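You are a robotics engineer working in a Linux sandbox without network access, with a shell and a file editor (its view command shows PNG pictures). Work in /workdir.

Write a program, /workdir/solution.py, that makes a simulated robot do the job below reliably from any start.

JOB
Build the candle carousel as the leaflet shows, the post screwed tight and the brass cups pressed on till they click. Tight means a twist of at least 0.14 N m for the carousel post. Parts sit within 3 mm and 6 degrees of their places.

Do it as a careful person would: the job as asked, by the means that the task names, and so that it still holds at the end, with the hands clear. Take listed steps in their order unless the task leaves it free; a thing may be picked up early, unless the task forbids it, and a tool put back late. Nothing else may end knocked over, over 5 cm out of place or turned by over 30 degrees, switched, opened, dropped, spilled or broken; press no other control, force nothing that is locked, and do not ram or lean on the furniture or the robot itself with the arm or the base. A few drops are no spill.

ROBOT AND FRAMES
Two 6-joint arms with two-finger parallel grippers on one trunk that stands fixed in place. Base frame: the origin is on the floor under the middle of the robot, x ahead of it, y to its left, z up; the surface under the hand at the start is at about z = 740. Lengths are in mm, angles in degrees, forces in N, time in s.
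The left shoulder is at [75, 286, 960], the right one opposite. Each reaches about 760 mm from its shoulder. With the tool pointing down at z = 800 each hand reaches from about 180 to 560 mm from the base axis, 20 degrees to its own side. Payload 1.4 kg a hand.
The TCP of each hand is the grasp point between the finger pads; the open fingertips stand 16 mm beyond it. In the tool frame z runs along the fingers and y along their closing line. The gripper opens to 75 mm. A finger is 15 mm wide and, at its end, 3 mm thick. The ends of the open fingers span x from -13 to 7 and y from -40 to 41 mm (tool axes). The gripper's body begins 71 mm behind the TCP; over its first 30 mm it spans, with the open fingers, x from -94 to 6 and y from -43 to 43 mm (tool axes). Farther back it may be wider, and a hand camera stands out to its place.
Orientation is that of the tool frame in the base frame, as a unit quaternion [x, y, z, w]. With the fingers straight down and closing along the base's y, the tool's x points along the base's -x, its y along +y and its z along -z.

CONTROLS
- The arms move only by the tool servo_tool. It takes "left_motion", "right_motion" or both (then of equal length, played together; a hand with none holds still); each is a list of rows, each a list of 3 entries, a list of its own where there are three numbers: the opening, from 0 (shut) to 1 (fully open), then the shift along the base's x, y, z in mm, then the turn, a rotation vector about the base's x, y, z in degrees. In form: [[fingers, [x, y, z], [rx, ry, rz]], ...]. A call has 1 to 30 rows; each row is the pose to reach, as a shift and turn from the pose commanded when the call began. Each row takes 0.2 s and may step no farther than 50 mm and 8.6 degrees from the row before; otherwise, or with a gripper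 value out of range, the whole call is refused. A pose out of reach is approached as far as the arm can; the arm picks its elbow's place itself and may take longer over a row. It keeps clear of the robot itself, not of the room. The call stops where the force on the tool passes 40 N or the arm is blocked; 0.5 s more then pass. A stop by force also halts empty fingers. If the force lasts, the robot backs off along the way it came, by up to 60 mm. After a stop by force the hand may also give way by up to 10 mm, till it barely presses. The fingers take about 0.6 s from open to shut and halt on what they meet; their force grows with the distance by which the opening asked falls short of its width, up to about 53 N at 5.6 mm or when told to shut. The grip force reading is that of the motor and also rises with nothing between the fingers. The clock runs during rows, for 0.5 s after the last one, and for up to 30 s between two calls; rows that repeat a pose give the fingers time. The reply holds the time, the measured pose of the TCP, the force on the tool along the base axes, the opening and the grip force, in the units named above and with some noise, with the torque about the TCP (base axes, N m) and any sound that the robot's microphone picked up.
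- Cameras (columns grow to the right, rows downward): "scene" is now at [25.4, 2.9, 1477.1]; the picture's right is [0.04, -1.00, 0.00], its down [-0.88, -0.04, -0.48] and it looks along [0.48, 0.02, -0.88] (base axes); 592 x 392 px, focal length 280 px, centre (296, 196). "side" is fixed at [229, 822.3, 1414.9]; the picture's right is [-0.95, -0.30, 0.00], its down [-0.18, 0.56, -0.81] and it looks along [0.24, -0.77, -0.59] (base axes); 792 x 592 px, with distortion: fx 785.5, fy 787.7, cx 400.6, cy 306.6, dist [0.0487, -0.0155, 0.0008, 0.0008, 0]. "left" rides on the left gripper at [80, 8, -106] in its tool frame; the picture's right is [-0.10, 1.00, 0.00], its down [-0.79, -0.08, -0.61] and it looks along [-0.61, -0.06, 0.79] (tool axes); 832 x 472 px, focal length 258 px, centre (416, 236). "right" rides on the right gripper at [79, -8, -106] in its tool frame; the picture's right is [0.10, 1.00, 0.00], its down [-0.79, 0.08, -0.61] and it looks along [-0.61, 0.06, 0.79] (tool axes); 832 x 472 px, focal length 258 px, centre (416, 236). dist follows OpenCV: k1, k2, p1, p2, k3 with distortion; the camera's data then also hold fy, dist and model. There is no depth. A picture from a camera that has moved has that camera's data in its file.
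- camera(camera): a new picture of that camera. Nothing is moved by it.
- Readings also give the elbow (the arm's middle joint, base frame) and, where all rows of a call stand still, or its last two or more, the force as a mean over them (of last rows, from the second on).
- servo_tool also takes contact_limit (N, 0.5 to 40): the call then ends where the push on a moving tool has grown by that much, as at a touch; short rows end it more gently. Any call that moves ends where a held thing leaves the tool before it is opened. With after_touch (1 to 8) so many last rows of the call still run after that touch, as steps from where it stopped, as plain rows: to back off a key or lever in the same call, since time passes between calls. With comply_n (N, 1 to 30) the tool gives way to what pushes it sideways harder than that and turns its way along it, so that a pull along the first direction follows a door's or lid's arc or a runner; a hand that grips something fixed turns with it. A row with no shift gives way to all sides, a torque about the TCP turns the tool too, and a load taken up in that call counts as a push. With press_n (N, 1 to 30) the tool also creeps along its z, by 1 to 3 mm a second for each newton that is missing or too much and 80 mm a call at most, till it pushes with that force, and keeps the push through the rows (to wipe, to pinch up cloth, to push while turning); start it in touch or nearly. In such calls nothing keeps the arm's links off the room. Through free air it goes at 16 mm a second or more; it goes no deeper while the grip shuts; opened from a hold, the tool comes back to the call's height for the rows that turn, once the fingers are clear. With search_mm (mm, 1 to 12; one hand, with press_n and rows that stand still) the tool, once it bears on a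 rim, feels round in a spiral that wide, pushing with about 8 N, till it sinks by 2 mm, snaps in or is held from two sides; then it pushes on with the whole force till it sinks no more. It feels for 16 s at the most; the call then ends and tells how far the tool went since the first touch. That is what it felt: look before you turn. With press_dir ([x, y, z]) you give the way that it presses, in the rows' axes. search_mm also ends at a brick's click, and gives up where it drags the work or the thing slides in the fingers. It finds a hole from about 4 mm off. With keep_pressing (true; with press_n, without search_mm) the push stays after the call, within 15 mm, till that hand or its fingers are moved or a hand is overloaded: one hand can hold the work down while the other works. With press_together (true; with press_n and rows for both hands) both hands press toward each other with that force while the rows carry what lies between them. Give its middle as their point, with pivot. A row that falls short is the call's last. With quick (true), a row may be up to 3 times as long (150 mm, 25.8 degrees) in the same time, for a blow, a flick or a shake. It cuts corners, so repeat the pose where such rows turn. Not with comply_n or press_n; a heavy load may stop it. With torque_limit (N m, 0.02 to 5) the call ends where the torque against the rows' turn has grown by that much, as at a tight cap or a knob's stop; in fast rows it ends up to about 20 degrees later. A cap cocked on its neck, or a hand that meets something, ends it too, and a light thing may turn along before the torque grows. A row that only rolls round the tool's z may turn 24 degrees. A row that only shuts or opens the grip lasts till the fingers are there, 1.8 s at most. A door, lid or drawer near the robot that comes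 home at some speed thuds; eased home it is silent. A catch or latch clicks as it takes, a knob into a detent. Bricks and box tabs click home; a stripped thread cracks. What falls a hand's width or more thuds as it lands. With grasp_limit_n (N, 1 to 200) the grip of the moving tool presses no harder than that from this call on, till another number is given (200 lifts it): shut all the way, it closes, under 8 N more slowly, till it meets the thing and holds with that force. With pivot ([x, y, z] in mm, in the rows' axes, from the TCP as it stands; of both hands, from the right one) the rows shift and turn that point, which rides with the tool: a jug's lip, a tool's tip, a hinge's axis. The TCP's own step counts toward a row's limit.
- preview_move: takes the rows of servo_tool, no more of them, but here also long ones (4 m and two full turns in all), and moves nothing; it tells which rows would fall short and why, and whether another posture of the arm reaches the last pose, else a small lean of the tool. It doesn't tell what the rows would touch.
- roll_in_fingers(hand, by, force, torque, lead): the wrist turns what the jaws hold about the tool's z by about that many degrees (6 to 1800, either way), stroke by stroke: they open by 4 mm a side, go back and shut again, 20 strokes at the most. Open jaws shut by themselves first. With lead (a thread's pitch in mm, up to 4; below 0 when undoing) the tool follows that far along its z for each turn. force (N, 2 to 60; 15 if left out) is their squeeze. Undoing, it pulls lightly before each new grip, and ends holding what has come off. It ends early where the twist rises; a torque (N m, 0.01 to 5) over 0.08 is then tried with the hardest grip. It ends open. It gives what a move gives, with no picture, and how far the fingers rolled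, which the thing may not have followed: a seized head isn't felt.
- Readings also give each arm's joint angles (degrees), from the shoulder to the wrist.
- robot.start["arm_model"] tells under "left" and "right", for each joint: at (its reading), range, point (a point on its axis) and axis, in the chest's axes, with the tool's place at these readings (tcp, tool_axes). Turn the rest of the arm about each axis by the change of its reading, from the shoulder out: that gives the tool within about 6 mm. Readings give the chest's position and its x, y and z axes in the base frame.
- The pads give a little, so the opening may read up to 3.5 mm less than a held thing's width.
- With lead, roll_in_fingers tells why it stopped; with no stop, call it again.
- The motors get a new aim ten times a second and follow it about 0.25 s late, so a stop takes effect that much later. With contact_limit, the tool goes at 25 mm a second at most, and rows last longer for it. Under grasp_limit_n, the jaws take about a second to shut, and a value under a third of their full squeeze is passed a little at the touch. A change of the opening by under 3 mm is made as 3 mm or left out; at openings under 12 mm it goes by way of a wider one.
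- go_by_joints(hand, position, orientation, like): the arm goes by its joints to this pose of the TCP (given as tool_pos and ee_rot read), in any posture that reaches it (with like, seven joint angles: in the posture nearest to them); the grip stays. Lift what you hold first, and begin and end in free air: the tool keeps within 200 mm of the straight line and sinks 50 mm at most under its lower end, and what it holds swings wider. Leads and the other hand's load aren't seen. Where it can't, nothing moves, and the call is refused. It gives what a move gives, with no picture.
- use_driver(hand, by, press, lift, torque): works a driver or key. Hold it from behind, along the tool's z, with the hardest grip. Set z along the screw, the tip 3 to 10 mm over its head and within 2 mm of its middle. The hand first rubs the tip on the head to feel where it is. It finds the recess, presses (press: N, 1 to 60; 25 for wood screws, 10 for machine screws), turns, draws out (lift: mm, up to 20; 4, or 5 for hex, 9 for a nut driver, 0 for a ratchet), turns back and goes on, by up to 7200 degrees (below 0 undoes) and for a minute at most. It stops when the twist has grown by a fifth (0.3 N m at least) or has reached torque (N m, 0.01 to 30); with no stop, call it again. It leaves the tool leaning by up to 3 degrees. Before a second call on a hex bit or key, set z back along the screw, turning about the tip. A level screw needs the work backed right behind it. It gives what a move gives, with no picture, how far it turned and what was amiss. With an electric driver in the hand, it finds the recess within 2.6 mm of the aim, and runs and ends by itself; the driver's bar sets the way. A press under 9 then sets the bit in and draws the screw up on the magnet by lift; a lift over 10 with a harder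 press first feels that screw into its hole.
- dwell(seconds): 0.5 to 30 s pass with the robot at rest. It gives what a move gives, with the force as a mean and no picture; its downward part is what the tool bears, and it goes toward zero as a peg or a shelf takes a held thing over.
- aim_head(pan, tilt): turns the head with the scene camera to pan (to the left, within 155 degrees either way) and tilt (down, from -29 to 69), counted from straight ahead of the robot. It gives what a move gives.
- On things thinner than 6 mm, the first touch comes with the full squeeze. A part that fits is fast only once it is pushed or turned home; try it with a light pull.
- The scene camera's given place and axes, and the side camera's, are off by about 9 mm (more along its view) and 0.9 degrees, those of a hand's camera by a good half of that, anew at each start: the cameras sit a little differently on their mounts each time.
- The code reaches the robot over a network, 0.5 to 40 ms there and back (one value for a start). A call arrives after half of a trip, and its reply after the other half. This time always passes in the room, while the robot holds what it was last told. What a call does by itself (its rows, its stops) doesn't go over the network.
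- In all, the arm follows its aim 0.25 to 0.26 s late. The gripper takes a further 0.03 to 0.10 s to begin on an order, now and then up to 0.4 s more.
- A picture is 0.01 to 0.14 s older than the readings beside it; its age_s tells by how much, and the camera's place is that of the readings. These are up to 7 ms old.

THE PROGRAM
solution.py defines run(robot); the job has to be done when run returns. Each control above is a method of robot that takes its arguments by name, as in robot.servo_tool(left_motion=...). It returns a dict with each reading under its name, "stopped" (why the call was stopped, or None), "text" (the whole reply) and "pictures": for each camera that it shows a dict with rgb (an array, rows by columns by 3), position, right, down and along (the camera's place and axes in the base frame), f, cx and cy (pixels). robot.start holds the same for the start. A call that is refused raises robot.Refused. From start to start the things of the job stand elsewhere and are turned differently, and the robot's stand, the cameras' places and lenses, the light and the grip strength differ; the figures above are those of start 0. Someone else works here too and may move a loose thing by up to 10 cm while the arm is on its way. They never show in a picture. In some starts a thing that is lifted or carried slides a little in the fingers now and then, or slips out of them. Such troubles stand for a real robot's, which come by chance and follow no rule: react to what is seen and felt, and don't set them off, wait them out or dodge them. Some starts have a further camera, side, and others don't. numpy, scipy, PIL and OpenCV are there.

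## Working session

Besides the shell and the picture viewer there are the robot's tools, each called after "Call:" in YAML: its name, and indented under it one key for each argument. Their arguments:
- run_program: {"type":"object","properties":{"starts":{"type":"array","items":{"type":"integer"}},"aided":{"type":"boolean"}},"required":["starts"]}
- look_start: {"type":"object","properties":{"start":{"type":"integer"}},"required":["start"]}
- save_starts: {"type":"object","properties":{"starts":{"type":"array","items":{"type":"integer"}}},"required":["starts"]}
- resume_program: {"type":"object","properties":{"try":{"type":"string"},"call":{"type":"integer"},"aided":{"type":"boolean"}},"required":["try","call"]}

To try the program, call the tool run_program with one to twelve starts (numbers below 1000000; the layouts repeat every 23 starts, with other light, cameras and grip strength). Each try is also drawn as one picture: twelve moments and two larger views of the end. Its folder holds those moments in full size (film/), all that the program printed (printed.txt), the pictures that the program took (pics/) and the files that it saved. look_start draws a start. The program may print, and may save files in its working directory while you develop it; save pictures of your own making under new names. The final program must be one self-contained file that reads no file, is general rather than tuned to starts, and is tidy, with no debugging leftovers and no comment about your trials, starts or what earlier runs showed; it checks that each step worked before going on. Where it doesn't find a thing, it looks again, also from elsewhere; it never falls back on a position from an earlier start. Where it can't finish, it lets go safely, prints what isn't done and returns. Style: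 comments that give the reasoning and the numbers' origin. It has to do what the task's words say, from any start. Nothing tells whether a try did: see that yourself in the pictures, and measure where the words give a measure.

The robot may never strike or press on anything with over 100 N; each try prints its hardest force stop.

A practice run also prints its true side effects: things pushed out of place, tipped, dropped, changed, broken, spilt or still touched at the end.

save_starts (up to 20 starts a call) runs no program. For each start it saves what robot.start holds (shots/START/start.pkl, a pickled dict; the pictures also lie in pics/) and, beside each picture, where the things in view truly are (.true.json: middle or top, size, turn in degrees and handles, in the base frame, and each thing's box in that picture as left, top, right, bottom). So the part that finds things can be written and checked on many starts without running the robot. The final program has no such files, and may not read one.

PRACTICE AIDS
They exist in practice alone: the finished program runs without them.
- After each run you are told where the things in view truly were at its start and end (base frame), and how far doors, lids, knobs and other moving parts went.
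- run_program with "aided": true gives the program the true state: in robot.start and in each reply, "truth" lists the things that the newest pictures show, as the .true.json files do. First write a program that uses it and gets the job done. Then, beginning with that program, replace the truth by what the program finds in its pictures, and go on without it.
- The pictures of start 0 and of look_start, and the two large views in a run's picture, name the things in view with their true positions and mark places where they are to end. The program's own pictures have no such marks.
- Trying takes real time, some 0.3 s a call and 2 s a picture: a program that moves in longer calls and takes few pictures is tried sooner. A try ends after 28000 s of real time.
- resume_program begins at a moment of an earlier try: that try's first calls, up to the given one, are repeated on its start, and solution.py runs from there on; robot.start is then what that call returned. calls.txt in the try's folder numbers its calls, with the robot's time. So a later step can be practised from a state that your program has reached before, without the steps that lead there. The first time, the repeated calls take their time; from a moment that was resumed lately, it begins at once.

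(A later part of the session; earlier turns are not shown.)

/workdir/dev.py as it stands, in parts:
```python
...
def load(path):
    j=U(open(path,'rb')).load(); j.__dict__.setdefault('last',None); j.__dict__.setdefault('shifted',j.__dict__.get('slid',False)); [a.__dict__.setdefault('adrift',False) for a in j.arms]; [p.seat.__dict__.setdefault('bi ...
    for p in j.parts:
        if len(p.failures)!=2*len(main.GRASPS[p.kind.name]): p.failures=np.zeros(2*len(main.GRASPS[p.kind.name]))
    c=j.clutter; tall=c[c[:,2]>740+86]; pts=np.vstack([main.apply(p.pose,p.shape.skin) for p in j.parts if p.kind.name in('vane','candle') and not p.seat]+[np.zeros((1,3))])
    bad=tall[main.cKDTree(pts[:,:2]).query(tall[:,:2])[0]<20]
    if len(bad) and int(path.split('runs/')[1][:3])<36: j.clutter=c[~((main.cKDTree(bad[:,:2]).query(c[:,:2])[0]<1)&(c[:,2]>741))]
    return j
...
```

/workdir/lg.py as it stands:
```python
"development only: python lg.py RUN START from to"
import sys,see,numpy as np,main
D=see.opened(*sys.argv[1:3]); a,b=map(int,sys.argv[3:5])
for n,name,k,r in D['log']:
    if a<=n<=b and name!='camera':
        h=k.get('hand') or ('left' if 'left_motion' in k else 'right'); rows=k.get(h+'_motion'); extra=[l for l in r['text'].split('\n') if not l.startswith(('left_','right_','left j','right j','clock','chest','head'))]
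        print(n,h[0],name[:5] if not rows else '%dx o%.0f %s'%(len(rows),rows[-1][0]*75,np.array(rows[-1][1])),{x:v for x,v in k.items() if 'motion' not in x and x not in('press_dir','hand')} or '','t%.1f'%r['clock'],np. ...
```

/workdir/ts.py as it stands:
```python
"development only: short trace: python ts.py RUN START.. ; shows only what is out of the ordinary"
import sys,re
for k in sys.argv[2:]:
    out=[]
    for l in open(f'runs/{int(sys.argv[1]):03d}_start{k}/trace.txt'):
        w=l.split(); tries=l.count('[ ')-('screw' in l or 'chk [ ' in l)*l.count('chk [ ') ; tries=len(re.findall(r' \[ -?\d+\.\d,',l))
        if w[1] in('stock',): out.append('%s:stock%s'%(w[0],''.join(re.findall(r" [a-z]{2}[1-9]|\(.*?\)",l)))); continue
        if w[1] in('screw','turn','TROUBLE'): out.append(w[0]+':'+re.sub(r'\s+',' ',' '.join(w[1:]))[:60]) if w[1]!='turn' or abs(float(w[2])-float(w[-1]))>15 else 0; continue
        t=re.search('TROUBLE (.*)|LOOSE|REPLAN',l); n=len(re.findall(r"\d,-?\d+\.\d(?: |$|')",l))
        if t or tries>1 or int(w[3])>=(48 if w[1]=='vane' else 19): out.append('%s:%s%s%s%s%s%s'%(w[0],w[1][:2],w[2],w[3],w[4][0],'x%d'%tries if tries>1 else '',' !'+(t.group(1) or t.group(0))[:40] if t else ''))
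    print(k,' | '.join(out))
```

Call:
run_program:
  starts: [46,47,48,49,50,51,52,53,54,55,56,57]

```text
start 46: the program ran to its end; ended at 2611 s after 1191 calls; force stops 0; side effects: none; picture: runs/045_start46/film.png
truly, at the start (base frame, mm): carousel base middle [450.0, -5.0, 757.0], turned -90.0 degrees; red taper candle middle [557.0, -210.0, 785.0], turned -109.0 degrees; wax fir tree middle [638.0, -260.0, 768.0], turned -90.0 degrees; red taper candle middle [543.0, -253.0, 785.0], turned -109.0 degrees; wax fir tree middle [297.0, -108.0, 768.0], turned -113.0 degrees; red taper candle middle [528.0, -295.0, 785.0], turned -109.0 degrees; wax fir tree middle [343.0, -280.0, 768.0], turned -18.0 degrees; red taper candle middle [513.0, -338.0, 785.0], turned -109.0 degrees; wax fir tree middle [286.0, -190.0, 768.0], turned 25.0 degrees; rotor hub middle [422.0, 332.0, 755.0], turned -119.0 degrees; rotor vane middle [468.0, 157.0, 746.0], turned -61.0 degrees; rotor vane middle [612.0, 233.0, 750.0], turned 79.0 degrees; rotor vane middle [264.0, 71.0, 750.0], turned 62.0 degrees; rotor vane middle [290.0, 250.0, 750.0], turned 170.0 degrees; rotor vane middle [623.0, 94.0, 750.0], turned -125.0 degrees; rotor vane middle [577.0, 379.0, 750.0], turned 65.0 degrees
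truly, at the end (base frame, mm): carousel base middle [450.0, -5.0, 757.0], turned -89.0 degrees; red taper candle middle [372.0, -6.0, 811.0], turned -95.0 degrees; wax fir tree middle [488.0, 34.0, 783.0], turned 20.0 degrees; red taper candle middle [452.0, -83.0, 811.0], turned -121.0 degrees; wax fir tree middle [411.0, 33.0, 783.0], turned 46.0 degrees; red taper candle middle [449.0, 73.0, 811.0], turned -74.0 degrees; wax fir tree middle [412.0, -44.0, 783.0], turned -101.0 degrees; red taper candle middle [528.0, -4.0, 811.0], turned -33.0 degrees; wax fir tree middle [490.0, -42.0, 783.0], turned -95.0 degrees; rotor hub middle [450.0, -5.0, 903.0], turned 155.0 degrees; rotor vane middle [445.0, 59.0, 918.0], turned 95.0 degrees; rotor vane middle [392.0, 22.0, 918.0], turned 155.0 degrees; rotor vane middle [508.0, -32.0, 918.0], turned -25.0 degrees; rotor vane middle [456.0, -69.0, 918.0], turned -85.0 degrees; rotor vane middle [503.0, 32.0, 918.0], turned 35.0 degrees; rotor vane middle [398.0, -42.0, 918.0], turned -145.0 degrees
Trouble: a hub is not where it was
Trouble: the fingers closed to 0.0 mm on a vane
built [1, 4, 4, 4, 1, 6]

start 47: the program ran to its end; ended at 2617 s after 1172 calls; force stops 0; side effects: cr vane rack was pushed out of place; picture: runs/045_start47/film.png
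truly, at the start (base frame, mm): carousel base middle [450.0, -5.0, 757.0], turned -90.0 degrees; red taper candle middle [540.0, -201.0, 785.0], turned -89.0 degrees; wax fir tree middle [286.0, -150.0, 768.0], turned 39.0 degrees; red taper candle middle [541.0, -246.0, 785.0], turned -89.0 degrees; wax fir tree middle [409.0, -147.0, 768.0], turned 135.0 degrees; red taper candle middle [542.0, -291.0, 785.0], turned -89.0 degrees; wax fir tree middle [404.0, -200.0, 768.0], turned -164.0 degrees; red taper candle middle [542.0, -336.0, 785.0], turned -89.0 degrees; wax fir tree middle [364.0, -296.0, 768.0], turned 32.0 degrees; rotor hub middle [282.0, 90.0, 755.0], turned -90.0 degrees; rotor vane middle [592.0, 93.0, 750.0], turned 82.0 degrees; rotor vane middle [274.0, 194.0, 750.0], turned 113.0 degrees; rotor vane middle [588.0, 351.0, 750.0], turned -95.0 degrees; rotor vane middle [434.0, 178.0, 764.0], turned -90.0 degrees; rotor vane middle [490.0, 178.0, 764.0], turned -90.0 degrees; rotor vane middle [362.0, 268.0, 750.0], turned 75.0 degrees
truly, at the end (base frame, mm): carousel base middle [460.0, -31.0, 757.0], turned -103.0 degrees; red taper candle middle [443.0, -107.0, 811.0], turned -123.0 degrees; wax fir tree middle [432.0, 15.0, 783.0], turned 62.0 degrees; red taper candle middle [385.0, -13.0, 811.0], turned -81.0 degrees; wax fir tree middle [489.0, -77.0, 783.0], turned 14.0 degrees; red taper candle middle [478.0, 45.0, 811.0], turned 16.0 degrees; wax fir tree middle [506.0, -2.0, 783.0], turned 125.0 degrees; red taper candle middle [536.0, -49.0, 811.0], turned -21.0 degrees; wax fir tree middle [415.0, -59.0, 783.0], turned -65.0 degrees; rotor hub middle [460.0, -31.0, 903.0], turned -92.0 degrees; rotor vane middle [517.0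, -1.0, 918.0], turned 28.0 degrees; rotor vane middle [515.0, -65.0, 918.0], turned -32.0 degrees; rotor vane middle [458.0, -95.0, 918.0], turned -92.0 degrees; rotor vane middle [463.0, 33.0, 918.0], turned 88.0 degrees; rotor vane middle [406.0, 3.0, 918.0], turned 148.0 degrees; rotor vane middle [404.0, -61.0, 918.0], turned -152.0 degrees
Trouble: the base is not where it was
Trouble: the left arm was stopped on its way: out of reach
Trouble: no hand can bring a vane to its seat
built [1, 4, 4, 4, 1, 6]

start 48: the program ran to its end; ended at 2945 s after 1339 calls; force stops 0; side effects: none; picture: runs/045_start48/film.png
truly, at the start (base frame, mm): carousel base middle [454.0, -101.0, 757.0], turned -92.0 degrees; red taper candle middle [457.0, -302.0, 785.0], turned -85.0 degrees; wax fir tree middle [271.0, -118.0, 768.0], turned -72.0 degrees; red taper candle middle [461.0, -346.0, 785.0], turned -85.0 degrees; wax fir tree middle [375.0, -370.0, 768.0], turned 89.0 degrees; red taper candle middle [464.0, -391.0, 785.0], turned -85.0 degrees; wax fir tree middle [557.0, -341.0, 768.0], turned -178.0 degrees; red taper candle middle [468.0, -436.0, 785.0], turned -85.0 degrees; wax fir tree middle [303.0, -237.0, 768.0], turned -75.0 degrees; rotor hub middle [425.0, 55.0, 755.0], turned 94.0 degrees; rotor vane middle [617.0, 46.0, 750.0], turned 167.0 degrees; rotor vane middle [324.0, 166.0, 750.0], turned 23.0 degrees; rotor vane middle [695.0, 284.0, 750.0], turned -3.0 degrees; rotor vane middle [424.0, 241.0, 750.0], turned 167.0 degrees; rotor vane middle [278.0, 24.0, 750.0], turned 161.0 degrees; rotor vane middle [644.0, 196.0, 750.0], turned -27.0 degrees
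truly, at the end (base frame, mm): carousel base middle [454.0, -101.0, 757.0], turned -90.0 degrees; red taper candle middle [532.0, -101.0, 811.0], turned -15.0 degrees; wax fir tree middle [416.0, -139.0, 783.0], turned 155.0 degrees; red taper candle middle [376.0, -101.0, 811.0], turned 0.0 degrees; wax fir tree middle [492.0, -140.0, 783.0], turned 51.0 degrees; red taper candle middle [454.0, -179.0, 811.0], turned -38.0 degrees; wax fir tree middle [492.0, -63.0, 783.0], turned -158.0 degrees; red taper candle middle [454.0, -23.0, 811.0], turned -1.0 degrees; wax fir tree middle [416.0, -62.0, 783.0], turned -2.0 degrees; rotor hub middle [454.0, -101.0, 903.0], turned -40.0 degrees; rotor vane middle [405.0, -60.0, 918.0], turned 140.0 degrees; rotor vane middle [443.0, -164.0, 918.0], turned -100.0 degrees; rotor vane middle [465.0, -38.0, 918.0], turned 80.0 degrees; rotor vane middle [503.0, -142.0, 918.0], turned -40.0 degrees; rotor vane middle [394.0, -124.0, 918.0], turned -160.0 degrees; rotor vane middle [514.0, -79.0, 918.0], turned 20.0 degrees
Trouble: a tree does not go into its seat
Trouble: no clear way for the right arm
built [1, 4, 4, 4, 1, 6]

start 49: the program ran to its end; ended at 2175 s after 1047 calls; force stops 0; side effects: none; picture: runs/045_start49/film.png
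truly, at the start (base frame, mm): carousel base middle [384.0, -41.0, 757.0], turned -90.0 degrees; red taper candle middle [467.0, -265.0, 785.0], turned -88.0 degrees; wax fir tree middle [224.0, -106.0, 768.0], turned -147.0 degrees; red taper candle middle [469.0, -310.0, 785.0], turned -88.0 degrees; wax fir tree middle [536.0, -315.0, 768.0], turned -125.0 degrees; red taper candle middle [471.0, -355.0, 785.0], turned -88.0 degrees; wax fir tree middle [328.0, -180.0, 768.0], turned 99.0 degrees; red taper candle middle [472.0, -400.0, 785.0], turned -88.0 degrees; wax fir tree middle [368.0, -295.0, 768.0], turned 103.0 degrees; rotor hub middle [298.0, 212.0, 755.0], turned -80.0 degrees; rotor vane middle [424.0, 291.0, 750.0], turned -41.0 degrees; rotor vane middle [203.0, -41.0, 750.0], turned 158.0 degrees; rotor vane middle [546.0, 97.0, 750.0], turned 80.0 degrees; rotor vane middle [384.0, 128.0, 764.0], turned -90.0 degrees; rotor vane middle [440.0, 128.0, 764.0], turned -90.0 degrees; rotor vane middle [562.0, 265.0, 750.0], turned -157.0 degrees
truly, at the end (base frame, mm): carousel base middle [384.0, -42.0, 757.0], turned -88.0 degrees; red taper candle middle [462.0, -40.0, 811.0], turned -62.0 degrees; wax fir tree middle [346.0, -81.0, 783.0], turned 82.0 degrees; red taper candle middle [382.0, 36.0, 811.0], turned -39.0 degrees; wax fir tree middle [423.0, -79.0, 783.0], turned -174.0 degrees; red taper candle middle [306.0, -44.0, 811.0], turned -17.0 degrees; wax fir tree middle [344.0, -5.0, 783.0], turned 160.0 degrees; red taper candle middle [386.0, -120.0, 811.0], turned -54.0 degrees; wax fir tree middle [421.0, -2.0, 783.0], turned 165.0 degrees; rotor hub middle [384.0, -42.0, 903.0], turned -150.0 degrees; rotor vane middle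 [384.0, 22.0, 918.0], turned 90.0 degrees; rotor vane middle [439.0, -74.0, 918.0], turned -30.0 degrees; rotor vane middle [439.0, -10.0, 918.0], turned 30.0 degrees; rotor vane middle [328.0, -74.0, 918.0], turned -150.0 degrees; rotor vane middle [383.0, -106.0, 918.0], turned -90.0 degrees; rotor vane middle [328.0, -10.0, 918.0], turned 150.0 degrees
Trouble: a vane does not go into its seat
built [1, 4, 4, 4, 1, 6]

start 50: the program ran to its end; ended at 2986 s after 1526 calls; force stops 0; side effects: none; picture: runs/045_start50/film.png
truly, at the start (base frame, mm): carousel base middle [477.0, 55.0, 757.0], turned -89.0 degrees; red taper candle middle [569.0, -169.0, 785.0], turned -99.0 degrees; wax fir tree middle [632.0, -119.0, 768.0], turned -90.0 degrees; red taper candle middle [562.0, -214.0, 785.0], turned -99.0 degrees; wax fir tree middle [352.0, 234.0, 768.0], turned -172.0 degrees; red taper candle middle [554.0, -258.0, 785.0], turned -99.0 degrees; wax fir tree middle [402.0, -311.0, 768.0], turned 13.0 degrees; red taper candle middle [547.0, -302.0, 785.0], turned -99.0 degrees; wax fir tree middle [367.0, -258.0, 768.0], turned -16.0 degrees; rotor hub middle [290.0, -105.0, 755.0], turned -168.0 degrees; rotor vane middle [571.0, 435.0, 750.0], turned 104.0 degrees; rotor vane middle [465.0, 379.0, 750.0], turned -3.0 degrees; rotor vane middle [329.0, 347.0, 750.0], turned 132.0 degrees; rotor vane middle [301.0, 15.0, 750.0], turned -85.0 degrees; rotor vane middle [490.0, 228.0, 764.0], turned -90.0 degrees; rotor vane middle [582.0, 222.0, 750.0], turned -20.0 degrees
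truly, at the end (base frame, mm): carousel base middle [441.0, 59.0, 757.0], turned -90.0 degrees; red taper candle middle [441.0, -19.0, 811.0], turned -53.0 degrees; wax fir tree middle [479.0, 21.0, 783.0], turned -76.0 degrees; red taper candle middle [363.0, 59.0, 811.0], turned -98.0 degrees; wax fir tree middle [402.0, 21.0, 783.0], turned 116.0 degrees; red taper candle middle [519.0, 59.0, 811.0], turned -105.0 degrees; wax fir tree middle [403.0, 97.0, 783.0], turned -153.0 degrees; red taper candle middle [440.0, 137.0, 811.0], turned -32.0 degrees; wax fir tree middle [478.0, 98.0, 783.0], turned 68.0 degrees; rotor hub middle [441.0, 59.0, 903.0], turned 69.0 degrees; rotor vane middle [464.0, 119.0, 918.0], turned 69.0 degrees; rotor vane middle [481.0, 9.0, 918.0], turned -51.0 degrees; rotor vane middle [417.0, -1.0, 918.0], turned -111.0 degrees; rotor vane middle [401.0, 109.0, 918.0], turned 129.0 degrees; rotor vane middle [377.0, 50.0, 918.0], turned -171.0 degrees; rotor vane middle [504.0, 69.0, 918.0], turned 9.0 degrees
Trouble: a vane does not go into its seat
Trouble: the base is not in sight
Trouble: the base is not in sight
Trouble: the left arm was stopped on its way: out of reach
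built [1, 4, 4, 4, 1, 6]

start 51: the program ran to its end; ended at 2252 s after 990 calls; force stops 0; side effects: none; picture: runs/045_start51/film.png
truly, at the start (base frame, mm): carousel base middle [463.0, 3.0, 757.0], turned -89.0 degrees; red taper candle middle [496.0, -201.0, 785.0], turned -68.0 degrees; wax fir tree middle [272.0, -127.0, 768.0], turned -94.0 degrees; red taper candle middle [513.0, -243.0, 785.0], turned -68.0 degrees; wax fir tree middle [362.0, -264.0, 768.0], turned -39.0 degrees; red taper candle middle [530.0, -284.0, 785.0], turned -68.0 degrees; wax fir tree middle [286.0, -286.0, 768.0], turned 10.0 degrees; red taper candle middle [547.0, -326.0, 785.0], turned -68.0 degrees; wax fir tree middle [309.0, -372.0, 768.0], turned 146.0 degrees; rotor hub middle [276.0, 172.0, 755.0], turned 167.0 degrees; rotor vane middle [417.0, 315.0, 764.0], turned 100.0 degrees; rotor vane middle [301.0, 283.0, 750.0], turned -27.0 degrees; rotor vane middle [647.0, 301.0, 750.0], turned -171.0 degrees; rotor vane middle [454.0, 160.0, 750.0], turned 161.0 degrees; rotor vane middle [262.0, -41.0, 750.0], turned 117.0 degrees; rotor vane middle [575.0, 180.0, 750.0], turned 59.0 degrees
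truly, at the end (base frame, mm): carousel base middle [427.0, 3.0, 757.0], turned -87.0 degrees; red taper candle middle [423.0, 81.0, 811.0], turned -11.0 degrees; wax fir tree middle [468.0, -33.0, 783.0], turned 138.0 degrees; red taper candle middle [505.0, 8.0, 811.0], turned -35.0 degrees; wax fir tree middle [391.0, -37.0, 783.0], turned -116.0 degrees; red taper candle middle [349.0, -1.0, 811.0], turned 39.0 degrees; wax fir tree middle [463.0, 44.0, 783.0], turned 73.0 degrees; red taper candle middle [432.0, -75.0, 811.0], turned -24.0 degrees; wax fir tree middle [387.0, 40.0, 783.0], turned -117.0 degrees; rotor hub middle [427.0, 3.0, 903.0], turned 67.0 degrees; rotor vane middle [402.0, -56.0, 918.0], turned -113.0 degrees; rotor vane middle [491.0, 11.0, 918.0], turned 7.0 degrees; rotor vane middle [452.0, 62.0, 918.0], turned 67.0 degrees; rotor vane middle [389.0, 55.0, 918.0], turned 127.0 degrees; rotor vane middle [466.0, -48.0, 918.0], turned -53.0 degrees; rotor vane middle [364.0, -5.0, 918.0], turned -173.0 degrees
Trouble: a tree is not where it was
built [1, 4, 4, 4, 1, 6]

start 52: the program ran to its end; ended at 2369 s after 1121 calls; force stops 0; side effects: none; picture: runs/045_start52/film.png
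truly, at the start (base frame, mm): carousel base middle [472.0, -97.0, 757.0], turned -88.0 degrees; red taper candle middle [525.0, -304.0, 785.0], turned -81.0 degrees; wax fir tree middle [259.0, -337.0, 768.0], turned -147.0 degrees; red taper candle middle [532.0, -348.0, 785.0], turned -81.0 degrees; wax fir tree middle [612.0, -160.0, 768.0], turned 168.0 degrees; red taper candle middle [539.0, -392.0, 785.0], turned -81.0 degrees; wax fir tree middle [257.0, -108.0, 768.0], turned 118.0 degrees; red taper candle middle [546.0, -437.0, 785.0], turned -81.0 degrees; wax fir tree middle [355.0, -431.0, 768.0], turned -79.0 degrees; rotor hub middle [280.0, 9.0, 755.0], turned -58.0 degrees; rotor vane middle [627.0, 270.0, 750.0], turned 68.0 degrees; rotor vane middle [490.0, 196.0, 764.0], turned 90.0 degrees; rotor vane middle [560.0, 234.0, 750.0], turned 73.0 degrees; rotor vane middle [425.0, 66.0, 750.0], turned -15.0 degrees; rotor vane middle [264.0, 153.0, 750.0], turned 41.0 degrees; rotor vane middle [641.0, 48.0, 750.0], turned -93.0 degrees
truly, at the end (base frame, mm): carousel base middle [438.0, -97.0, 757.0], turned -85.0 degrees; red taper candle middle [432.0, -19.0, 811.0], turned -46.0 degrees; wax fir tree middle [472.0, -55.0, 783.0], turned 14.0 degrees; red taper candle middle [444.0, -174.0, 811.0], turned -71.0 degrees; wax fir tree middle [403.0, -138.0, 783.0], turned 90.0 degrees; red taper candle middle [360.0, -103.0, 811.0], turned 3.0 degrees; wax fir tree middle [480.0, -131.0, 783.0], turned 63.0 degrees; red taper candle middle [516.0, -90.0, 811.0], turned 25.0 degrees; wax fir tree middle [397.0, -61.0, 783.0], turned 32.0 degrees; rotor hub middle [438.0, -97.0, 903.0], turned 71.0 degrees; rotor vane middle [480.0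, -145.0, 918.0], turned -49.0 degrees; rotor vane middle [459.0, -36.0, 918.0], turned 71.0 degrees; rotor vane middle [501.0, -85.0, 918.0], turned 11.0 degrees; rotor vane middle [416.0, -157.0, 918.0], turned -109.0 degrees; rotor vane middle [396.0, -48.0, 918.0], turned 131.0 degrees; rotor vane middle [375.0, -108.0, 918.0], turned -169.0 degrees
Trouble: a cup slipped out of the right hand
built [1, 4, 4, 4, 1, 6]

start 53: the program ran to its end; ended at 2492 s after 1114 calls; force stops 0; side effects: none; picture: runs/045_start53/film.png
truly, at the start (base frame, mm): carousel base middle [459.0, 27.0, 757.0], turned -93.0 degrees; red taper candle middle [470.0, -135.0, 785.0], turned -84.0 degrees; wax fir tree middle [322.0, -144.0, 768.0], turned -157.0 degrees; red taper candle middle [475.0, -180.0, 785.0], turned -84.0 degrees; wax fir tree middle [678.0, -344.0, 768.0], turned -157.0 degrees; red taper candle middle [480.0, -224.0, 785.0], turned -84.0 degrees; wax fir tree middle [552.0, -203.0, 768.0], turned 114.0 degrees; red taper candle middle [484.0, -269.0, 785.0], turned -84.0 degrees; wax fir tree middle [307.0, -262.0, 768.0], turned -58.0 degrees; rotor hub middle [303.0, 139.0, 755.0], turned 9.0 degrees; rotor vane middle [463.0, 303.0, 750.0], turned 8.0 degrees; rotor vane middle [304.0, 240.0, 750.0], turned -51.0 degrees; rotor vane middle [646.0, 304.0, 750.0], turned -14.0 degrees; rotor vane middle [295.0, -37.0, 750.0], turned -138.0 degrees; rotor vane middle [516.0, 163.0, 750.0], turned 160.0 degrees; rotor vane middle [615.0, 369.0, 750.0], turned 3.0 degrees
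truly, at the end (base frame, mm): carousel base middle [438.0, 40.0, 757.0], turned -91.0 degrees; red taper candle middle [437.0, -38.0, 811.0], turned -111.0 degrees; wax fir tree middle [399.0, 2.0, 783.0], turned -73.0 degrees; red taper candle middle [360.0, 42.0, 811.0], turned -74.0 degrees; wax fir tree middle [475.0, 1.0, 783.0], turned -49.0 degrees; red taper candle middle [440.0, 118.0, 811.0], turned -19.0 degrees; wax fir tree middle [478.0, 78.0, 783.0], turned -42.0 degrees; red taper candle middle [516.0, 38.0, 811.0], turned -32.0 degrees; wax fir tree middle [400.0, 79.0, 783.0], turned 121.0 degrees; rotor hub middle [438.0, 40.0, 903.0], turned -102.0 degrees; rotor vane middle [486.0, -3.0, 918.0], turned -42.0 degrees; rotor vane middle [425.0, -23.0, 918.0], turned -102.0 degrees; rotor vane middle [499.0, 60.0, 918.0], turned 18.0 degrees; rotor vane middle [391.0, 83.0, 918.0], turned 138.0 degrees; rotor vane middle [377.0, 20.0, 918.0], turned -162.0 degrees; rotor vane middle [452.0, 103.0, 918.0], turned 78.0 degrees
Trouble: a cup is not where it was
built [1, 4, 4, 4, 1, 6]

start 54: the program ran to its end; ended at 1967 s after 963 calls; force stops 0; side effects: none; picture: runs/045_start54/film.png
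truly, at the start (base frame, mm): carousel base middle [452.0, -99.0, 757.0], turned -90.0 degrees; red taper candle middle [539.0, -302.0, 785.0], turned -94.0 degrees; wax fir tree middle [600.0, -439.0, 768.0], turned 17.0 degrees; red taper candle middle [536.0, -347.0, 785.0], turned -94.0 degrees; wax fir tree middle [262.0, -216.0, 768.0], turned 49.0 degrees; red taper candle middle [533.0, -392.0, 785.0], turned -94.0 degrees; wax fir tree middle [283.0, -287.0, 768.0], turned 80.0 degrees; red taper candle middle [530.0, -437.0, 785.0], turned -94.0 degrees; wax fir tree middle [319.0, -190.0, 768.0], turned 99.0 degrees; rotor hub middle [393.0, 56.0, 755.0], turned 83.0 degrees; rotor vane middle [269.0, 66.0, 750.0], turned 162.0 degrees; rotor vane middle [486.0, 210.0, 764.0], turned 86.0 degrees; rotor vane middle [640.0, 138.0, 750.0], turned -112.0 degrees; rotor vane middle [323.0, 199.0, 750.0], turned 172.0 degrees; rotor vane middle [478.0, 93.0, 764.0], turned -94.0 degrees; rotor vane middle [534.0, 89.0, 764.0], turned -94.0 degrees
truly, at the end (base frame, mm): carousel base middle [453.0, -100.0, 757.0], turned -89.0 degrees; red taper candle middle [451.0, -21.0, 811.0], turned -77.0 degrees; wax fir tree middle [490.0, -61.0, 783.0], turned 148.0 degrees; red taper candle middle [375.0, -101.0, 811.0], turned -1.0 degrees; wax fir tree middle [491.0, -137.0, 783.0], turned -106.0 degrees; red taper candle middle [531.0, -98.0, 811.0], turned -3.0 degrees; wax fir tree middle [415.0, -138.0, 783.0], turned 31.0 degrees; red taper candle middle [454.0, -178.0, 811.0], turned -34.0 degrees; wax fir tree middle [414.0, -62.0, 783.0], turned 177.0 degrees; rotor hub middle [453.0, -100.0, 903.0], turned -76.0 degrees; rotor vane middle [468.0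, -162.0, 918.0], turned -76.0 degrees; rotor vane middle [498.0, -55.0, 918.0], turned 44.0 degrees; rotor vane middle [407.0, -144.0, 918.0], turned -136.0 degrees; rotor vane middle [391.0, -82.0, 918.0], turned 164.0 degrees; rotor vane middle [437.0, -37.0, 918.0], turned 104.0 degrees; rotor vane middle [514.0, -117.0, 918.0], turned -16.0 degrees
built [1, 4, 4, 4, 1, 6]

start 55: the program ran to its end; ended at 2166 s after 967 calls; force stops 0; side effects: none; picture: runs/045_start55/film.png
truly, at the start (base frame, mm): carousel base middle [435.0, -3.0, 757.0], turned -89.0 degrees; red taper candle middle [469.0, -164.0, 785.0], turned -86.0 degrees; wax fir tree middle [311.0, -331.0, 768.0], turned 72.0 degrees; red taper candle middle [472.0, -209.0, 785.0], turned -86.0 degrees; wax fir tree middle [275.0, -111.0, 768.0], turned -59.0 degrees; red taper candle middle [476.0, -254.0, 785.0], turned -86.0 degrees; wax fir tree middle [369.0, -203.0, 768.0], turned -91.0 degrees; red taper candle middle [479.0, -299.0, 785.0], turned -86.0 degrees; wax fir tree middle [573.0, -258.0, 768.0], turned -88.0 degrees; rotor hub middle [434.0, 159.0, 755.0], turned -85.0 degrees; rotor vane middle [442.0, 362.0, 750.0], turned -17.0 degrees; rotor vane middle [278.0, 86.0, 750.0], turned -96.0 degrees; rotor vane middle [606.0, 42.0, 750.0], turned 91.0 degrees; rotor vane middle [267.0, 309.0, 750.0], turned 108.0 degrees; rotor vane middle [299.0, 216.0, 750.0], turned 4.0 degrees; rotor vane middle [641.0, 271.0, 750.0], turned -95.0 degrees
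truly, at the end (base frame, mm): carousel base middle [435.0, -3.0, 757.0], turned -89.0 degrees; red taper candle middle [513.0, -1.0, 811.0], turned -65.0 degrees; wax fir tree middle [474.0, -40.0, 783.0], turned 1.0 degrees; red taper candle middle [433.0, 75.0, 811.0], turned -136.0 degrees; wax fir tree middle [398.0, -43.0, 783.0], turned -79.0 degrees; red taper candle middle [437.0, -81.0, 811.0], turned -61.0 degrees; wax fir tree middle [396.0, 34.0, 783.0], turned -18.0 degrees; red taper candle middle [357.0, -5.0, 811.0], turned -30.0 degrees; wax fir tree middle [473.0, 36.0, 783.0], turned -12.0 degrees; rotor hub middle [435.0, -3.0, 903.0], turned 39.0 degrees; rotor vane middle [495.0, -26.0, 918.0], turned -21.0 degrees; rotor vane middle [385.0, -43.0, 918.0], turned -141.0 degrees; rotor vane middle [376.0, 20.0, 918.0], turned 159.0 degrees; rotor vane middle [485.0, 37.0, 918.0], turned 39.0 degrees; rotor vane middle [426.0, 60.0, 918.0], turned 99.0 degrees; rotor vane middle [445.0, -67.0, 918.0], turned -81.0 degrees
built [1, 4, 4, 4, 1, 6]

start 56: the program did not end by itself; ended at 80 s after 50 calls; force stops 0; side effects: none; picture: runs/045_start56/film.png
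truly, at the start (base frame, mm): carousel base middle [450.0, 95.0, 757.0], turned -90.0 degrees; red taper candle middle [587.0, -118.0, 785.0], turned -95.0 degrees; wax fir tree middle [303.0, -164.0, 768.0], turned 60.0 degrees; red taper candle middle [583.0, -163.0, 785.0], turned -95.0 degrees; wax fir tree middle [274.0, 185.0, 768.0], turned 54.0 degrees; red taper candle middle [579.0, -207.0, 785.0], turned -95.0 degrees; wax fir tree middle [593.0, -50.0, 768.0], turned -60.0 degrees; red taper candle middle [575.0, -252.0, 785.0], turned -95.0 degrees; wax fir tree middle [398.0, -238.0, 768.0], turned 153.0 degrees; rotor hub middle [289.0, 298.0, 755.0], turned -179.0 degrees; rotor vane middle [355.0, 425.0, 750.0], turned 131.0 degrees; rotor vane middle [619.0, 175.0, 750.0], turned -99.0 degrees; rotor vane middle [664.0, 410.0, 750.0], turned 149.0 degrees; rotor vane middle [299.0, 39.0, 750.0], turned -70.0 degrees; rotor vane middle [452.0, 286.0, 747.0], turned -13.0 degrees; rotor vane middle [546.0, 278.0, 764.0], turned -90.0 degrees
truly, at the end (base frame, mm): carousel base middle [450.0, 95.0, 757.0], turned -90.0 degrees; red taper candle middle [587.0, -118.0, 785.0], turned -95.0 degrees; wax fir tree middle [303.0, -164.0, 768.0], turned 60.0 degrees; red taper candle middle [583.0, -163.0, 785.0], turned -95.0 degrees; wax fir tree middle [274.0, 185.0, 768.0], turned 54.0 degrees; red taper candle middle [579.0, -207.0, 785.0], turned -95.0 degrees; wax fir tree middle [593.0, -50.0, 768.0], turned -60.0 degrees; red taper candle middle [575.0, -252.0, 785.0], turned -95.0 degrees; wax fir tree middle [398.0, -238.0, 768.0], turned 153.0 degrees; rotor hub middle [289.0, 298.0, 755.0], turned -179.0 degrees; rotor vane middle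 [355.0, 425.0, 750.0], turned 131.0 degrees; rotor vane middle [619.0, 175.0, 750.0], turned -99.0 degrees; rotor vane middle [664.0, 410.0, 750.0], turned 149.0 degrees; rotor vane middle [299.0, 39.0, 750.0], turned -70.0 degrees; rotor vane middle [452.0, 286.0, 747.0], turned -13.0 degrees; rotor vane middle [546.0, 278.0, 764.0], turned -90.0 degrees

start 57: the program did not end by itself; ended at 83 s after 50 calls; force stops 0; side effects: none; picture: runs/045_start57/film.png
truly, at the start (base frame, mm): carousel base middle [500.0, -55.0, 757.0], turned -90.0 degrees; red taper candle middle [521.0, -263.0, 785.0], turned -99.0 degrees; wax fir tree middle [654.0, 2.0, 768.0], turned 20.0 degrees; red taper candle middle [514.0, -308.0, 785.0], turned -99.0 degrees; wax fir tree middle [474.0, -191.0, 768.0], turned -39.0 degrees; red taper candle middle [508.0, -352.0, 785.0], turned -99.0 degrees; wax fir tree middle [349.0, -136.0, 768.0], turned -54.0 degrees; red taper candle middle [501.0, -397.0, 785.0], turned -99.0 degrees; wax fir tree middle [388.0, -249.0, 768.0], turned -140.0 degrees; rotor hub middle [378.0, 235.0, 755.0], turned 19.0 degrees; rotor vane middle [336.0, 70.0, 750.0], turned -10.0 degrees; rotor vane middle [492.0, 270.0, 750.0], turned -12.0 degrees; rotor vane middle [677.0, 321.0, 750.0], turned 51.0 degrees; rotor vane middle [484.0, 128.0, 764.0], turned -90.0 degrees; rotor vane middle [634.0, 116.0, 750.0], turned 7.0 degrees; rotor vane middle [328.0, -38.0, 750.0], turned -77.0 degrees
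truly, at the end (base frame, mm): carousel base middle [500.0, -55.0, 757.0], turned -90.0 degrees; red taper candle middle [521.0, -263.0, 785.0], turned -99.0 degrees; wax fir tree middle [654.0, 2.0, 768.0], turned 20.0 degrees; red taper candle middle [514.0, -308.0, 785.0], turned -99.0 degrees; wax fir tree middle [474.0, -191.0, 768.0], turned -39.0 degrees; red taper candle middle [508.0, -352.0, 785.0], turned -99.0 degrees; wax fir tree middle [349.0, -136.0, 768.0], turned -54.0 degrees; red taper candle middle [501.0, -397.0, 785.0], turned -99.0 degrees; wax fir tree middle [388.0, -249.0, 768.0], turned -140.0 degrees; rotor hub middle [378.0, 235.0, 755.0], turned 19.0 degrees; rotor vane middle [336.0, 70.0, 750.0], turned -10.0 degrees; rotor vane middle [492.0, 270.0, 750.0], turned -12.0 degrees; rotor vane middle [677.0, 321.0, 750.0], turned 51.0 degrees; rotor vane middle [484.0, 128.0, 764.0], turned -90.0 degrees; rotor vane middle [634.0, 116.0, 750.0], turned 7.0 degrees; rotor vane middle [328.0, -38.0, 750.0], turned -77.0 degrees
```

```bash
cd /workdir; df -h /workdir /tmp | cat; free -m; ls -la runs/045_start56 runs/045_start57 runs/045_start55 | grep -v ck_; cat runs/045_start56/printed.txt runs/045_start57/printed.txt; tail -n 3 runs/045_start56/calls.txt | cut -c1-200; dmesg 2>/dev/null | tail -5; ps aux --sort=-rss | head -5 | cut -c1-200; du -sh runs
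```

```text
Filesystem      Size  Used Avail Use% Mounted on
/dev/vda        252G  4.9G   77G   6% /
/dev/vda        252G  4.9G   77G   6% /
               total        used        free      shared  buff/cache   available
Mem:            3984         370        3057          13         798        3614
Swap:              0           0           0
runs/045_start55:
total 36176
drwxr-xr-x   4 agent agent    4096 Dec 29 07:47 .
drwxr-xr-x 111 agent agent    4096 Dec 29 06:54 ..
-rw-r--r--   1 agent agent   21479 Jan  1  1970 calls.txt
-rw-r--r--   1 agent agent 2131643 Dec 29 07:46 dev.pkl
drwxr-xr-x   2 agent agent    4096 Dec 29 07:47 film
-rw-r--r--   1 agent agent 1520149 Jan  1  1970 film.png
drwxr-xr-x   2 agent agent   20480 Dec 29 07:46 pics
-rw-r--r--   1 agent agent      25 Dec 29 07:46 printed.txt
-rw-r--r--   1 agent agent      83 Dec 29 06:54 solution.py
-rw-r--r--   1 agent agent    5158 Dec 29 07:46 trace.txt

runs/045_start56:
total 1460
drwxr-xr-x   4 agent agent    4096 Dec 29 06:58 .
drwxr-xr-x 111 agent agent    4096 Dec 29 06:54 ..
-rw-r--r--   1 agent agent     940 Jan  1  1970 calls.txt
drwxr-xr-x   2 agent agent    4096 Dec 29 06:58 film
-rw-r--r--   1 agent agent 1467001 Jan  1  1970 film.png
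drwxr-xr-x   2 agent agent    4096 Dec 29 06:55 pics
-rw-r--r--   1 agent agent       0 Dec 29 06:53 printed.txt
-rw-r--r--   1 agent agent      83 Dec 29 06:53 solution.py

runs/045_start57:
total 1456
drwxr-xr-x   4 agent agent    4096 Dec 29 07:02 .
drwxr-xr-x 111 agent agent    4096 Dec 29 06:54 ..
-rw-r--r--   1 agent agent     940 Jan  1  1970 calls.txt
drwxr-xr-x   2 agent agent    4096 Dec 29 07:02 film
-rw-r--r--   1 agent agent 1465493 Jan  1  1970 film.png
drwxr-xr-x   2 agent agent    4096 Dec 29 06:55 pics
-rw-r--r--   1 agent agent       0 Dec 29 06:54 printed.txt
-rw-r--r--   1 agent agent      83 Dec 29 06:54 solution.py
48 76.9 s camera
49 80.1 s servo_tool
50 80.1 s camera
USER       PID %CPU %MEM    VSZ   RSS TTY      STAT START   TIME COMMAND
root         1  2.4  0.3  65360 13028 ?        S<Ll 06:46   1:59 /process_api --firecracker-init --addr 0.0.0.0:2024 --max-ws-buffer-size 32768 --block-local-connections --log-vsock-port 5002 --contro
agent    17245  0.0  0.1   7112  4200 ?        R    08:06   0:00 ps aux --sort=-rss
agent    17247  0.0  0.0   7696  3424 ?        S    08:06   0:00 cut -c1-200
3.2G	runs
```

```bash
cd /workdir && python ts.py 45 46 47 48 49 50 51 52 53 54 55
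```

```text
46 50:stock po1 tr4 cu4 ca4 hu1 va6 | 72:screw [-0.5 -0.6 1.1] | 353:cur6=x3 | 415:car5=x4 | 536:cal5=x2 | 617:hul5= !a hub is not where it was | 651:stock hu1 va6 | 679:var19> !the fingers closed to 0.0 mm on a vane | 721:stock va6 | 721:val317> | 759:var4=x2 | 981:var5=x2 | 1046:var9= !REPLAN | 1092:val789> | 1190:stock
47 50:stock po1 tr4 cu4 ca4 hu1 va6 | 85:screw [1.9 1.5 1.7] | 343:cur6=x2 | 445:car5=x5 | 541:car6=x2 | 608:val76> | 625:val4= !the base is not where it was | 669:stock va6 | 677:var4=x2 | 764:var4=x2 | 854:val5=x2 | 1015:TROUBLE no hand can bring a vane to its seat | 1046:stock va1 | 1063:val796> | 1096:val10=x2 | 1171:stock
48 50:stock po1 tr4 cu4 ca4 hu1 va6 | 70:screw [ 0.7 -0.4 1.5] | 220:trr2=x6 !a tree does not go into its seat | 362:stock tr1 cu4 ca4 hu1 va6 | 448:cur4=x2 | 693:var3= !REPLAN | 770:var3= !REPLAN | 873:var4=x3 | 969:var9> !REPLAN | 1006:var4=x2 | 1063:val127> !REPLAN | 1070:val205> | 1173:var9= !REPLAN | 1177:var22> !no clear way for the right arm | 1216:stock va1 | 1241:var2= !REPLAN | 1338:stock
49 50:stock po1 tr4 cu4 ca4 hu1 va6 | 72:screw [-0.5 -0.7 0.9] | 502:var791> | 520:val4=x2 | 593:val4=x6 !a vane does not go into its seat | 769:stock va4 | 853:val231> | 946:var9> !REPLAN | 1046:stock
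50 50:stock po1 tr4 cu4 ca4 hu1 va6 | 95:screw [-36.9 3.6 -2.7] | 191:screw [ 0.8 -1. 1.8] | 504:car5=x6 | 642:car26> | 658:cal5=x2 | 704:car26> | 722:cal5=x2 | 986:val2=x6 !a vane does not go into its seat | 1194:stock va3 | 1209:val3= !REPLAN | 1227:val4=x2 | 1315:var5=x3 | 1392:val107> | 1525:stock
51 50:stock po1 tr4 cu4 ca4 hu1 va6 | 89:screw [-35. 1.3 0.4] | 187:screw [ 0.5 -0.4 2.4] | 200:trr3= !a tree is not where it was | 234:stock tr4 cu4 ca4 hu1 va6 | 417:cul4=x2 | 641:val78> | 662:val4= !REPLAN | 989:stock
52 50:stock po1 tr4 cu4 ca4 hu1 va6 | 72:screw [-32.8 -0.7 1. ] | 157:screw [-1. 0.2 1.5] | 313:cur5= !a cup slipped out of the right hand | 354:stock cu3 ca4 hu1 va6 | 354:cur4=x2 | 415:cur4=x3 | 498:cur5=x2 | 545:car5=x2 | 678:val347> | 805:var200> | 823:var4=x2 | 931:val107> | 948:var3= !REPLAN | 971:var2= !REPLAN | 1040:val107> | 1120:stock
53 50:stock po1 tr4 cu4 ca4 hu1 va6 | 76:screw [-19.9 13.1 0.4] | 155:screw [ 1.3 -0.1 1.5] | 278:trr7=x4 | 348:cur4= !a cup is not where it was | 384:stock cu4 ca4 hu1 va6 | 595:car26> | 642:car26> | 784:val78> | 903:var5=x2 | 1036:val4=x2 | 1113:stock
54 50:stock po1 tr4 cu4 ca4 hu1 va6 | 75:screw [ 1.7 -2.3 0.7] | 521:val348> | 558:var4=x2 | 621:var4=x2 | 764:var4=x2 | 830:var3=x2 | 962:stock
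55 50:stock po1 tr4 cu4 ca4 hu1 va6 | 91:screw [2.4 0.8 0.9] | 522:var106> | 735:val4=x2 | 867:val14> !REPLAN | 869:val258> | 966:stock
```

```bash
cd /workdir && export OMP_NUM_THREADS=1 OPENBLAS_NUM_THREADS=1 && cut -c1-220 runs/045_start47/trace.txt | awk '$1>=570 && $1<=680 || $1>=985'; python - <<'EOF'
import pickle,re,glob
for k in range(46,56):
    D=pickle.load(open(f'/workdir/runs/045_start{k}/dev.pkl','rb'))
    for n,name,a,r in D['log']:
        t=r.get('text','')
        m=re.findall(r'[^\n.;]*(?:leant|thud|crack)[^\n.;]*',t)
        if m or (r.get('stopped') and 'torque' not in r['stopped']): print(k,n,m,r.get('stopped'))
EOF
```

```text
580 hub r 5 =2.1 2s w55.2 -3.0,4.0,54.6' 0.1,2.0,57.4' -1.8,-1.8,24.2' [ 0.8,-0.4,19.5 0.5,-0.4,19.4 1.3,2.5,20.9 2.9,1.6,20.7' -0.3,-1.0,13.8 2.1,0.2,7.7 0.9,0.7,6.5' ] 0.9,0.7,6.5 0.2,1.7,0.0 0.2,1.7,0.0 P1 0 0.2,1.7,0
608 vane l 76 >12.5 39s w11.5
625 vane l 4 =4.3 13s w9.1 TROUBLE the base is not where it was
669 stock [461.5 -31.7] po0 tr0 cu0 ca0 hu0 va6 []
669 vane l 4 >7.3 33s
677 vane r 4 =4.0 36s w9.1 -1.3,1.7,42.7' 0.9,-0.9,18.7' [ -0.4,-0.8,13.3 -1.1,-2.2,14.3' -0.1,0.5,15.1 0.4,-1.6,15.0' -0.8,0.2,15.1 0.3,-1.7,14.8' -1.4,-1.3,14.4 -0.7,-2.2,14.6' -0.8,-0.8,15.4 0.4,-1.4,14.8' -0.8,-0.9,1
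999 vane l 34 >10.1 34s w9.1
1015 TROUBLE no hand can bring a vane to its seat
1046 stock [461.1 -31.6] po0 tr0 cu0 ca0 hu0 va1 []
1046 vane l 34 >4.3 27s w9.1
1063 vane l 796 >24.6 22s w7.9
1080 vane l 20 >15.9 13s w11.3
1096 vane l 10 =12.8 12s w9.1 -0.2,0.2,48.2' -1.9,0.2,17.8' [ -0.4,0.4,11.8 -0.9,0.9,11.2' 0.5,0.3,11.9 0.6,1.1,12.3' -0.4,0.7,10.3 -1.0,1.4,10.0' -1.3,0.3,10.5 -0.8,1.0,10.5' -0.4,0.6,10.5 -0.5,1.0,10.7' 0.8,0.1,12.7 0.
1171 stock [460.9 -31. ] po0 tr0 cu0 ca0 hu0 va0 []
47 391 [] stopped in row 3 (right hand): the arm was blocked; the commanded pose is now the measured one
47 647 ['heard: thud'] None
52 322 [] stopped in row 5 (right hand): the held thing left the tool; the commanded pose is now the measured one
```

```bash
cd /workdir && export OMP_NUM_THREADS=1 OPENBLAS_NUM_THREADS=1 && python lg.py 45 47 606 655 | cut -c1-190; python see.py 45 47 | awk '$1>=606 && $1<=650' | cut -c1-200; ls runs/045_start47/film
```

```text
606 r 2x o66 [0. 0. 0.] {'grasp_limit_n': 200} t1090.3 [453.1  -9.5 913.5] F [ 0.4  0.4 -0.6] Mz 0.03 w 66.2 stops so far: 1
607 r 7x o66 [ 0.3 -0.5 40. ]  t1092.4 [453.8 -10.4 959.1] F [-0.5  0.   0.7] Mz 0.02 w 66.2 stops so far: 1
609 r 17x o66 [-224.1 -418.3   26.2]  t1126.7 [ 232.2 -428.3  983.8] F [ 1.4  0.5 -0.6] Mz -0.01 w 66.2 stops so far: 1
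610 l 17x o22 [ 327.  -351.  -148.7]  t1130.9 [556.3  81.  837.6] F [-2.6  1.2  1.3] Mz 0.0 w 22.1 stops so far: 1
612 l 4x o22 [  9.3  -3.2 -12.2]  t1132.8 [563.3  76.7 821.8] F [-1.7  0.3  0.8] Mz 0.03 w 22.1 stops so far: 1
613 l 5x o22 [ 15.7  -2.  -44.5] {'contact_limit': 20} t1135.4 [579.2  74.7 778. ] F [-2.1  1.   0.5] Mz 0.03 w 22.1 stops so far: 1
615 l 5x o22 [  5.6  -0.  -14.3] {'contact_limit': 20} t1137.5 [584.5  75.7 763.5] F [-2.2  0.4  1.9] Mz 0.03 w 22.1 stops so far: 1
616 l 2x o0 [0. 0. 0.] {'grasp_limit_n': 15} t1139.2 [589.5  73.2 768.5] F [-2.5  0.3  1.1] Mz -0.03 w 11.5 stops so far: 1
617 l 3x o0 [ 0.2  0.1 30. ]  t1140.5 [583.1  74.1 788.1] F [ 4.6 -0.2 -0.5] Mz -0.02 w 11.5 stops so far: 1
619 l 20x o0 [-303.8  226.3    8.8]  t1155.0 [282.6 301.2 802.1] F [ 0.7 -0.7  0.8] Mz 0.0 w 11.5 stops so far: 1
621 l 4x o0 [ -7.3   0.4 -25.5]  t1157.0 [275.1 302.1 776.5] F [-0.3 -0.7  0.4] Mz 0.0 w 11.5 stops so far: 1
622 l 6x o0 [ -0.4   0.2 -17. ]  t1159.0 [275.6 301.9 763.7] F [0.6 0.4 5.2] Mz 0.03 w 11.5 stops so far: 1
623 l 1x o0 [ 0.8 -0.5  4.1]  t1160.0 [275.6 301.5 764. ] F [-1.   1.4  1.3] Mz 0.02 w 11.5 stops so far: 1
624 l 2x o22 [0. 0. 0.] {'grasp_limit_n': 200} t1161.1 [274.8 301.  763.3] F [-0.1  0.3  0.3] Mz 0.01 w 22.3 stops so far: 1
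625 l 6x o22 [ 7.7 -0.7 39.6]  t1163.0 [280.1 300.8 800.5] F [ 0.2  0.4 -1. ] Mz 0.01 w 22.3 stops so far: 1
626 l 29x o20 [144.4 -85.2  56.1]  t1182.2 [426.1 217.6 857.7] F [ 0.1  1.1 -1.6] Mz 0.04 w 19.4 stops so far: 1
628 l 2x o20 [  1.8  -0.1 -15. ]  t1183.8 [428.4 216.8 843.1] F [-4.3  0.3 -0.8] Mz 0.02 w 19.4 stops so far: 1
629 l 5x o20 [  1.8  -0.7 -46.1] {'contact_limit': 20} t1186.4 [431.6 215.9 798.5] F [ 0.2 -0.5  0.4] Mz 0.01 w 19.4 stops so far: 1
631 l 5x o20 [ -0.   -0.2 -16. ] {'contact_limit': 20} t1188.4 [431.3 215.5 783.3] F [-0.7  0.3  0.5] Mz 0.02 w 19.4 stops so far: 1
632 l 2x o0 [0. 0. 0.] {'grasp_limit_n': 30} t1190.2 [431.  215.2 782.2] F [1.3 1.1 2.3] Mz 0.04 w 9.1 stops so far: 1
633 l 4x o0 [ 0.3  0.1 29.9]  t1191.7 [422.8 216.5 803.1] F [ 0.5  0.2 -2.7] Mz -0.05 w 9.1 stops so far: 1
634 l 16x o0 [  41.6 -230.5  171.8]  t1196.1 [480.8   4.7 974.2] F [-4.8  7.8 -4.7] Mz -0.01 w 9.1 stops so far: 1
636 l 1x o0 [-0.2  0.6  0.3]  t1198.8 [480.7   4.7 974.6] F [ 0.2  3.5 -1.8] Mz -0.04 w 9.1 stops so far: 1
637 l 4x o0 [-0.2 -0.4 10.1]  t1200.4 [471.5 -15.  989.2] F [-2.7  1.2 -1.3] Mz -0.02 w 9.1 stops so far: 1
638 l 16x o0 [-238.2  382.7   18.8]  t1205.0 [ 244.8  364.5 1009. ] F [2.8 1.3 0.8] Mz 0.02 w 9.1 left hand out of reach, approached as far as the arm can: row 16 (row 16: joint 4 at its end
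639 l 3x o0 [ -4.1 -21.6   4.9]  t1206.1 [ 242.6  356.5 1009.2] F [ 2.2  0.5 -0.8] Mz -0.01 w 9.1 left hand out of reach, approached as far as the arm can: row 2 (row 2: joint 4 at its end (
640 l 1x o0 [-0. -0.  0.]  t1207.2 [ 242.5  356.6 1009.2] F [ 0.1  0.5 -0.8] Mz -0.03 w 9.1 stops so far: 1
641 l 5x o0 [  1.2 -30.6  22.1]  t1209.1 [ 240.7  325.7 1030.4] F [ 0.2  0.9 -2.2] Mz -0.02 w 9.1 stops so far: 1
643 l 10x o0 [  13.4 -180.5  -10.1]  t1212.1 [ 256.7  146.2 1021.3] F [-0.7  0.6 -1.6] Mz 0.01 w 9.1 stops so far: 1
645 l 12x o0 [  30.1 -143.3    8.5]  t1215.7 [ 282.2    2.8 1028.5] F [-1.   3.2 -4. ] Mz 0.01 w 9.1 stops so far: 1
647 l 9x o0 [160.   83.6 -14.1]  t1218.6 [ 443.8   86.2 1016.9] F [ 4.3 -3.1  3.4] Mz 0.0 w 9.1 heard: thud | stops so far: 1
649 l 9x o0 [ 43.5 214.5  -5.7]  t1221.5 [ 486.8  301.2 1013.1] F [-6.4 -0.5 -3.3] Mz -0.05 w 9.1 stops so far: 1
651 l 14x o0 [-58.4  69.7   3.4]  t1225.4 [ 429.2  370.4 1014.9] F [1.2 0.2 0.2] Mz 0.04 w 9.1 stops so far: 1
653 l 20x o0 [ -53.9 -295.2   16.2]  t1231.2 [ 376.1   77.  1030.3] F [ 0.9 -0.7  0.7] Mz 0.0 w 9.1 stops so far: 1
655 l 14x o0 [-145.4  355.5  -48.6]  t1235.6 [230.6 430.8 982.7] F [1.  0.8 1. ] Mz 0.01 w 9.1 stops so far: 1
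608 r install BASE 0.87/429 [-0.3  0.5 -0.1 -0.1 -0.   0.1] POST 0.90/185 [ 0.1 -0.3 -0.9 -0.   0.  -0. ] HUB 0.89/115 [ 0.1  0.1 -0.2 -0.   0.  -0.4]
611 l as_planned VANE 1.00/106 [-0.2 -2.2  0.9 -1.4  3.2 -0.8]
614 l as_planned VANE 1.00/136 [ 1.2  1.8 -0.8  0.5  0.9  0.5]
618 l carry VANE 0.59/56 [-0.5 -0.5  0.1 -0.2 -0.  -0.2] VANE 1.00/59 [  1.5  -0.9   0.8  -4.6 -29.5  -2.5] VANE 1.00/59 [  1.5  -0.9   0.8  -4.6 -29.5  -2.5]
620 l set_down VANE 1.00/59 [-0.1  0.  -0.2  0.1  0.  -0. ]
627 l as_planned VANE 0.87/110 [-0.6 -0.2 -0.3  0.   1.4 -0.1] VANE 0.88/109 [-0.6 -3.1 -0.1  0.1  1.3 -0.1] VANE 0.41/123 [-1.2 -3.2 -3.1 -4.   2.4  0.9] VANE 0.78/104 [ -0.1  -3.7  -6.6  -7.8 -21.4 
630 l as_planned VANE 0.80/92 [ 0.3  0.2 -0.9 -0.2  1.4  0.3]
635 l observe VANE 0.76/41 [ 0.6 -0.2  0.6 -0.3 -0.2 -0.3] BASE 0.00/203 [ 0.3  0.6 -0.3 -0.   0.   0.1] BASE 0.05/167 [-15.7   0.2  -1.9   0.1  -0.6   6.3]
00_0s.png
01_53s.png
02_109s.png
03_219s.png
04_347s.png
05_550s.png
06_767s.png
07_950s.png
08_1186s.png
09_1712s.png
10_2146s.png
11_2617s.png
```

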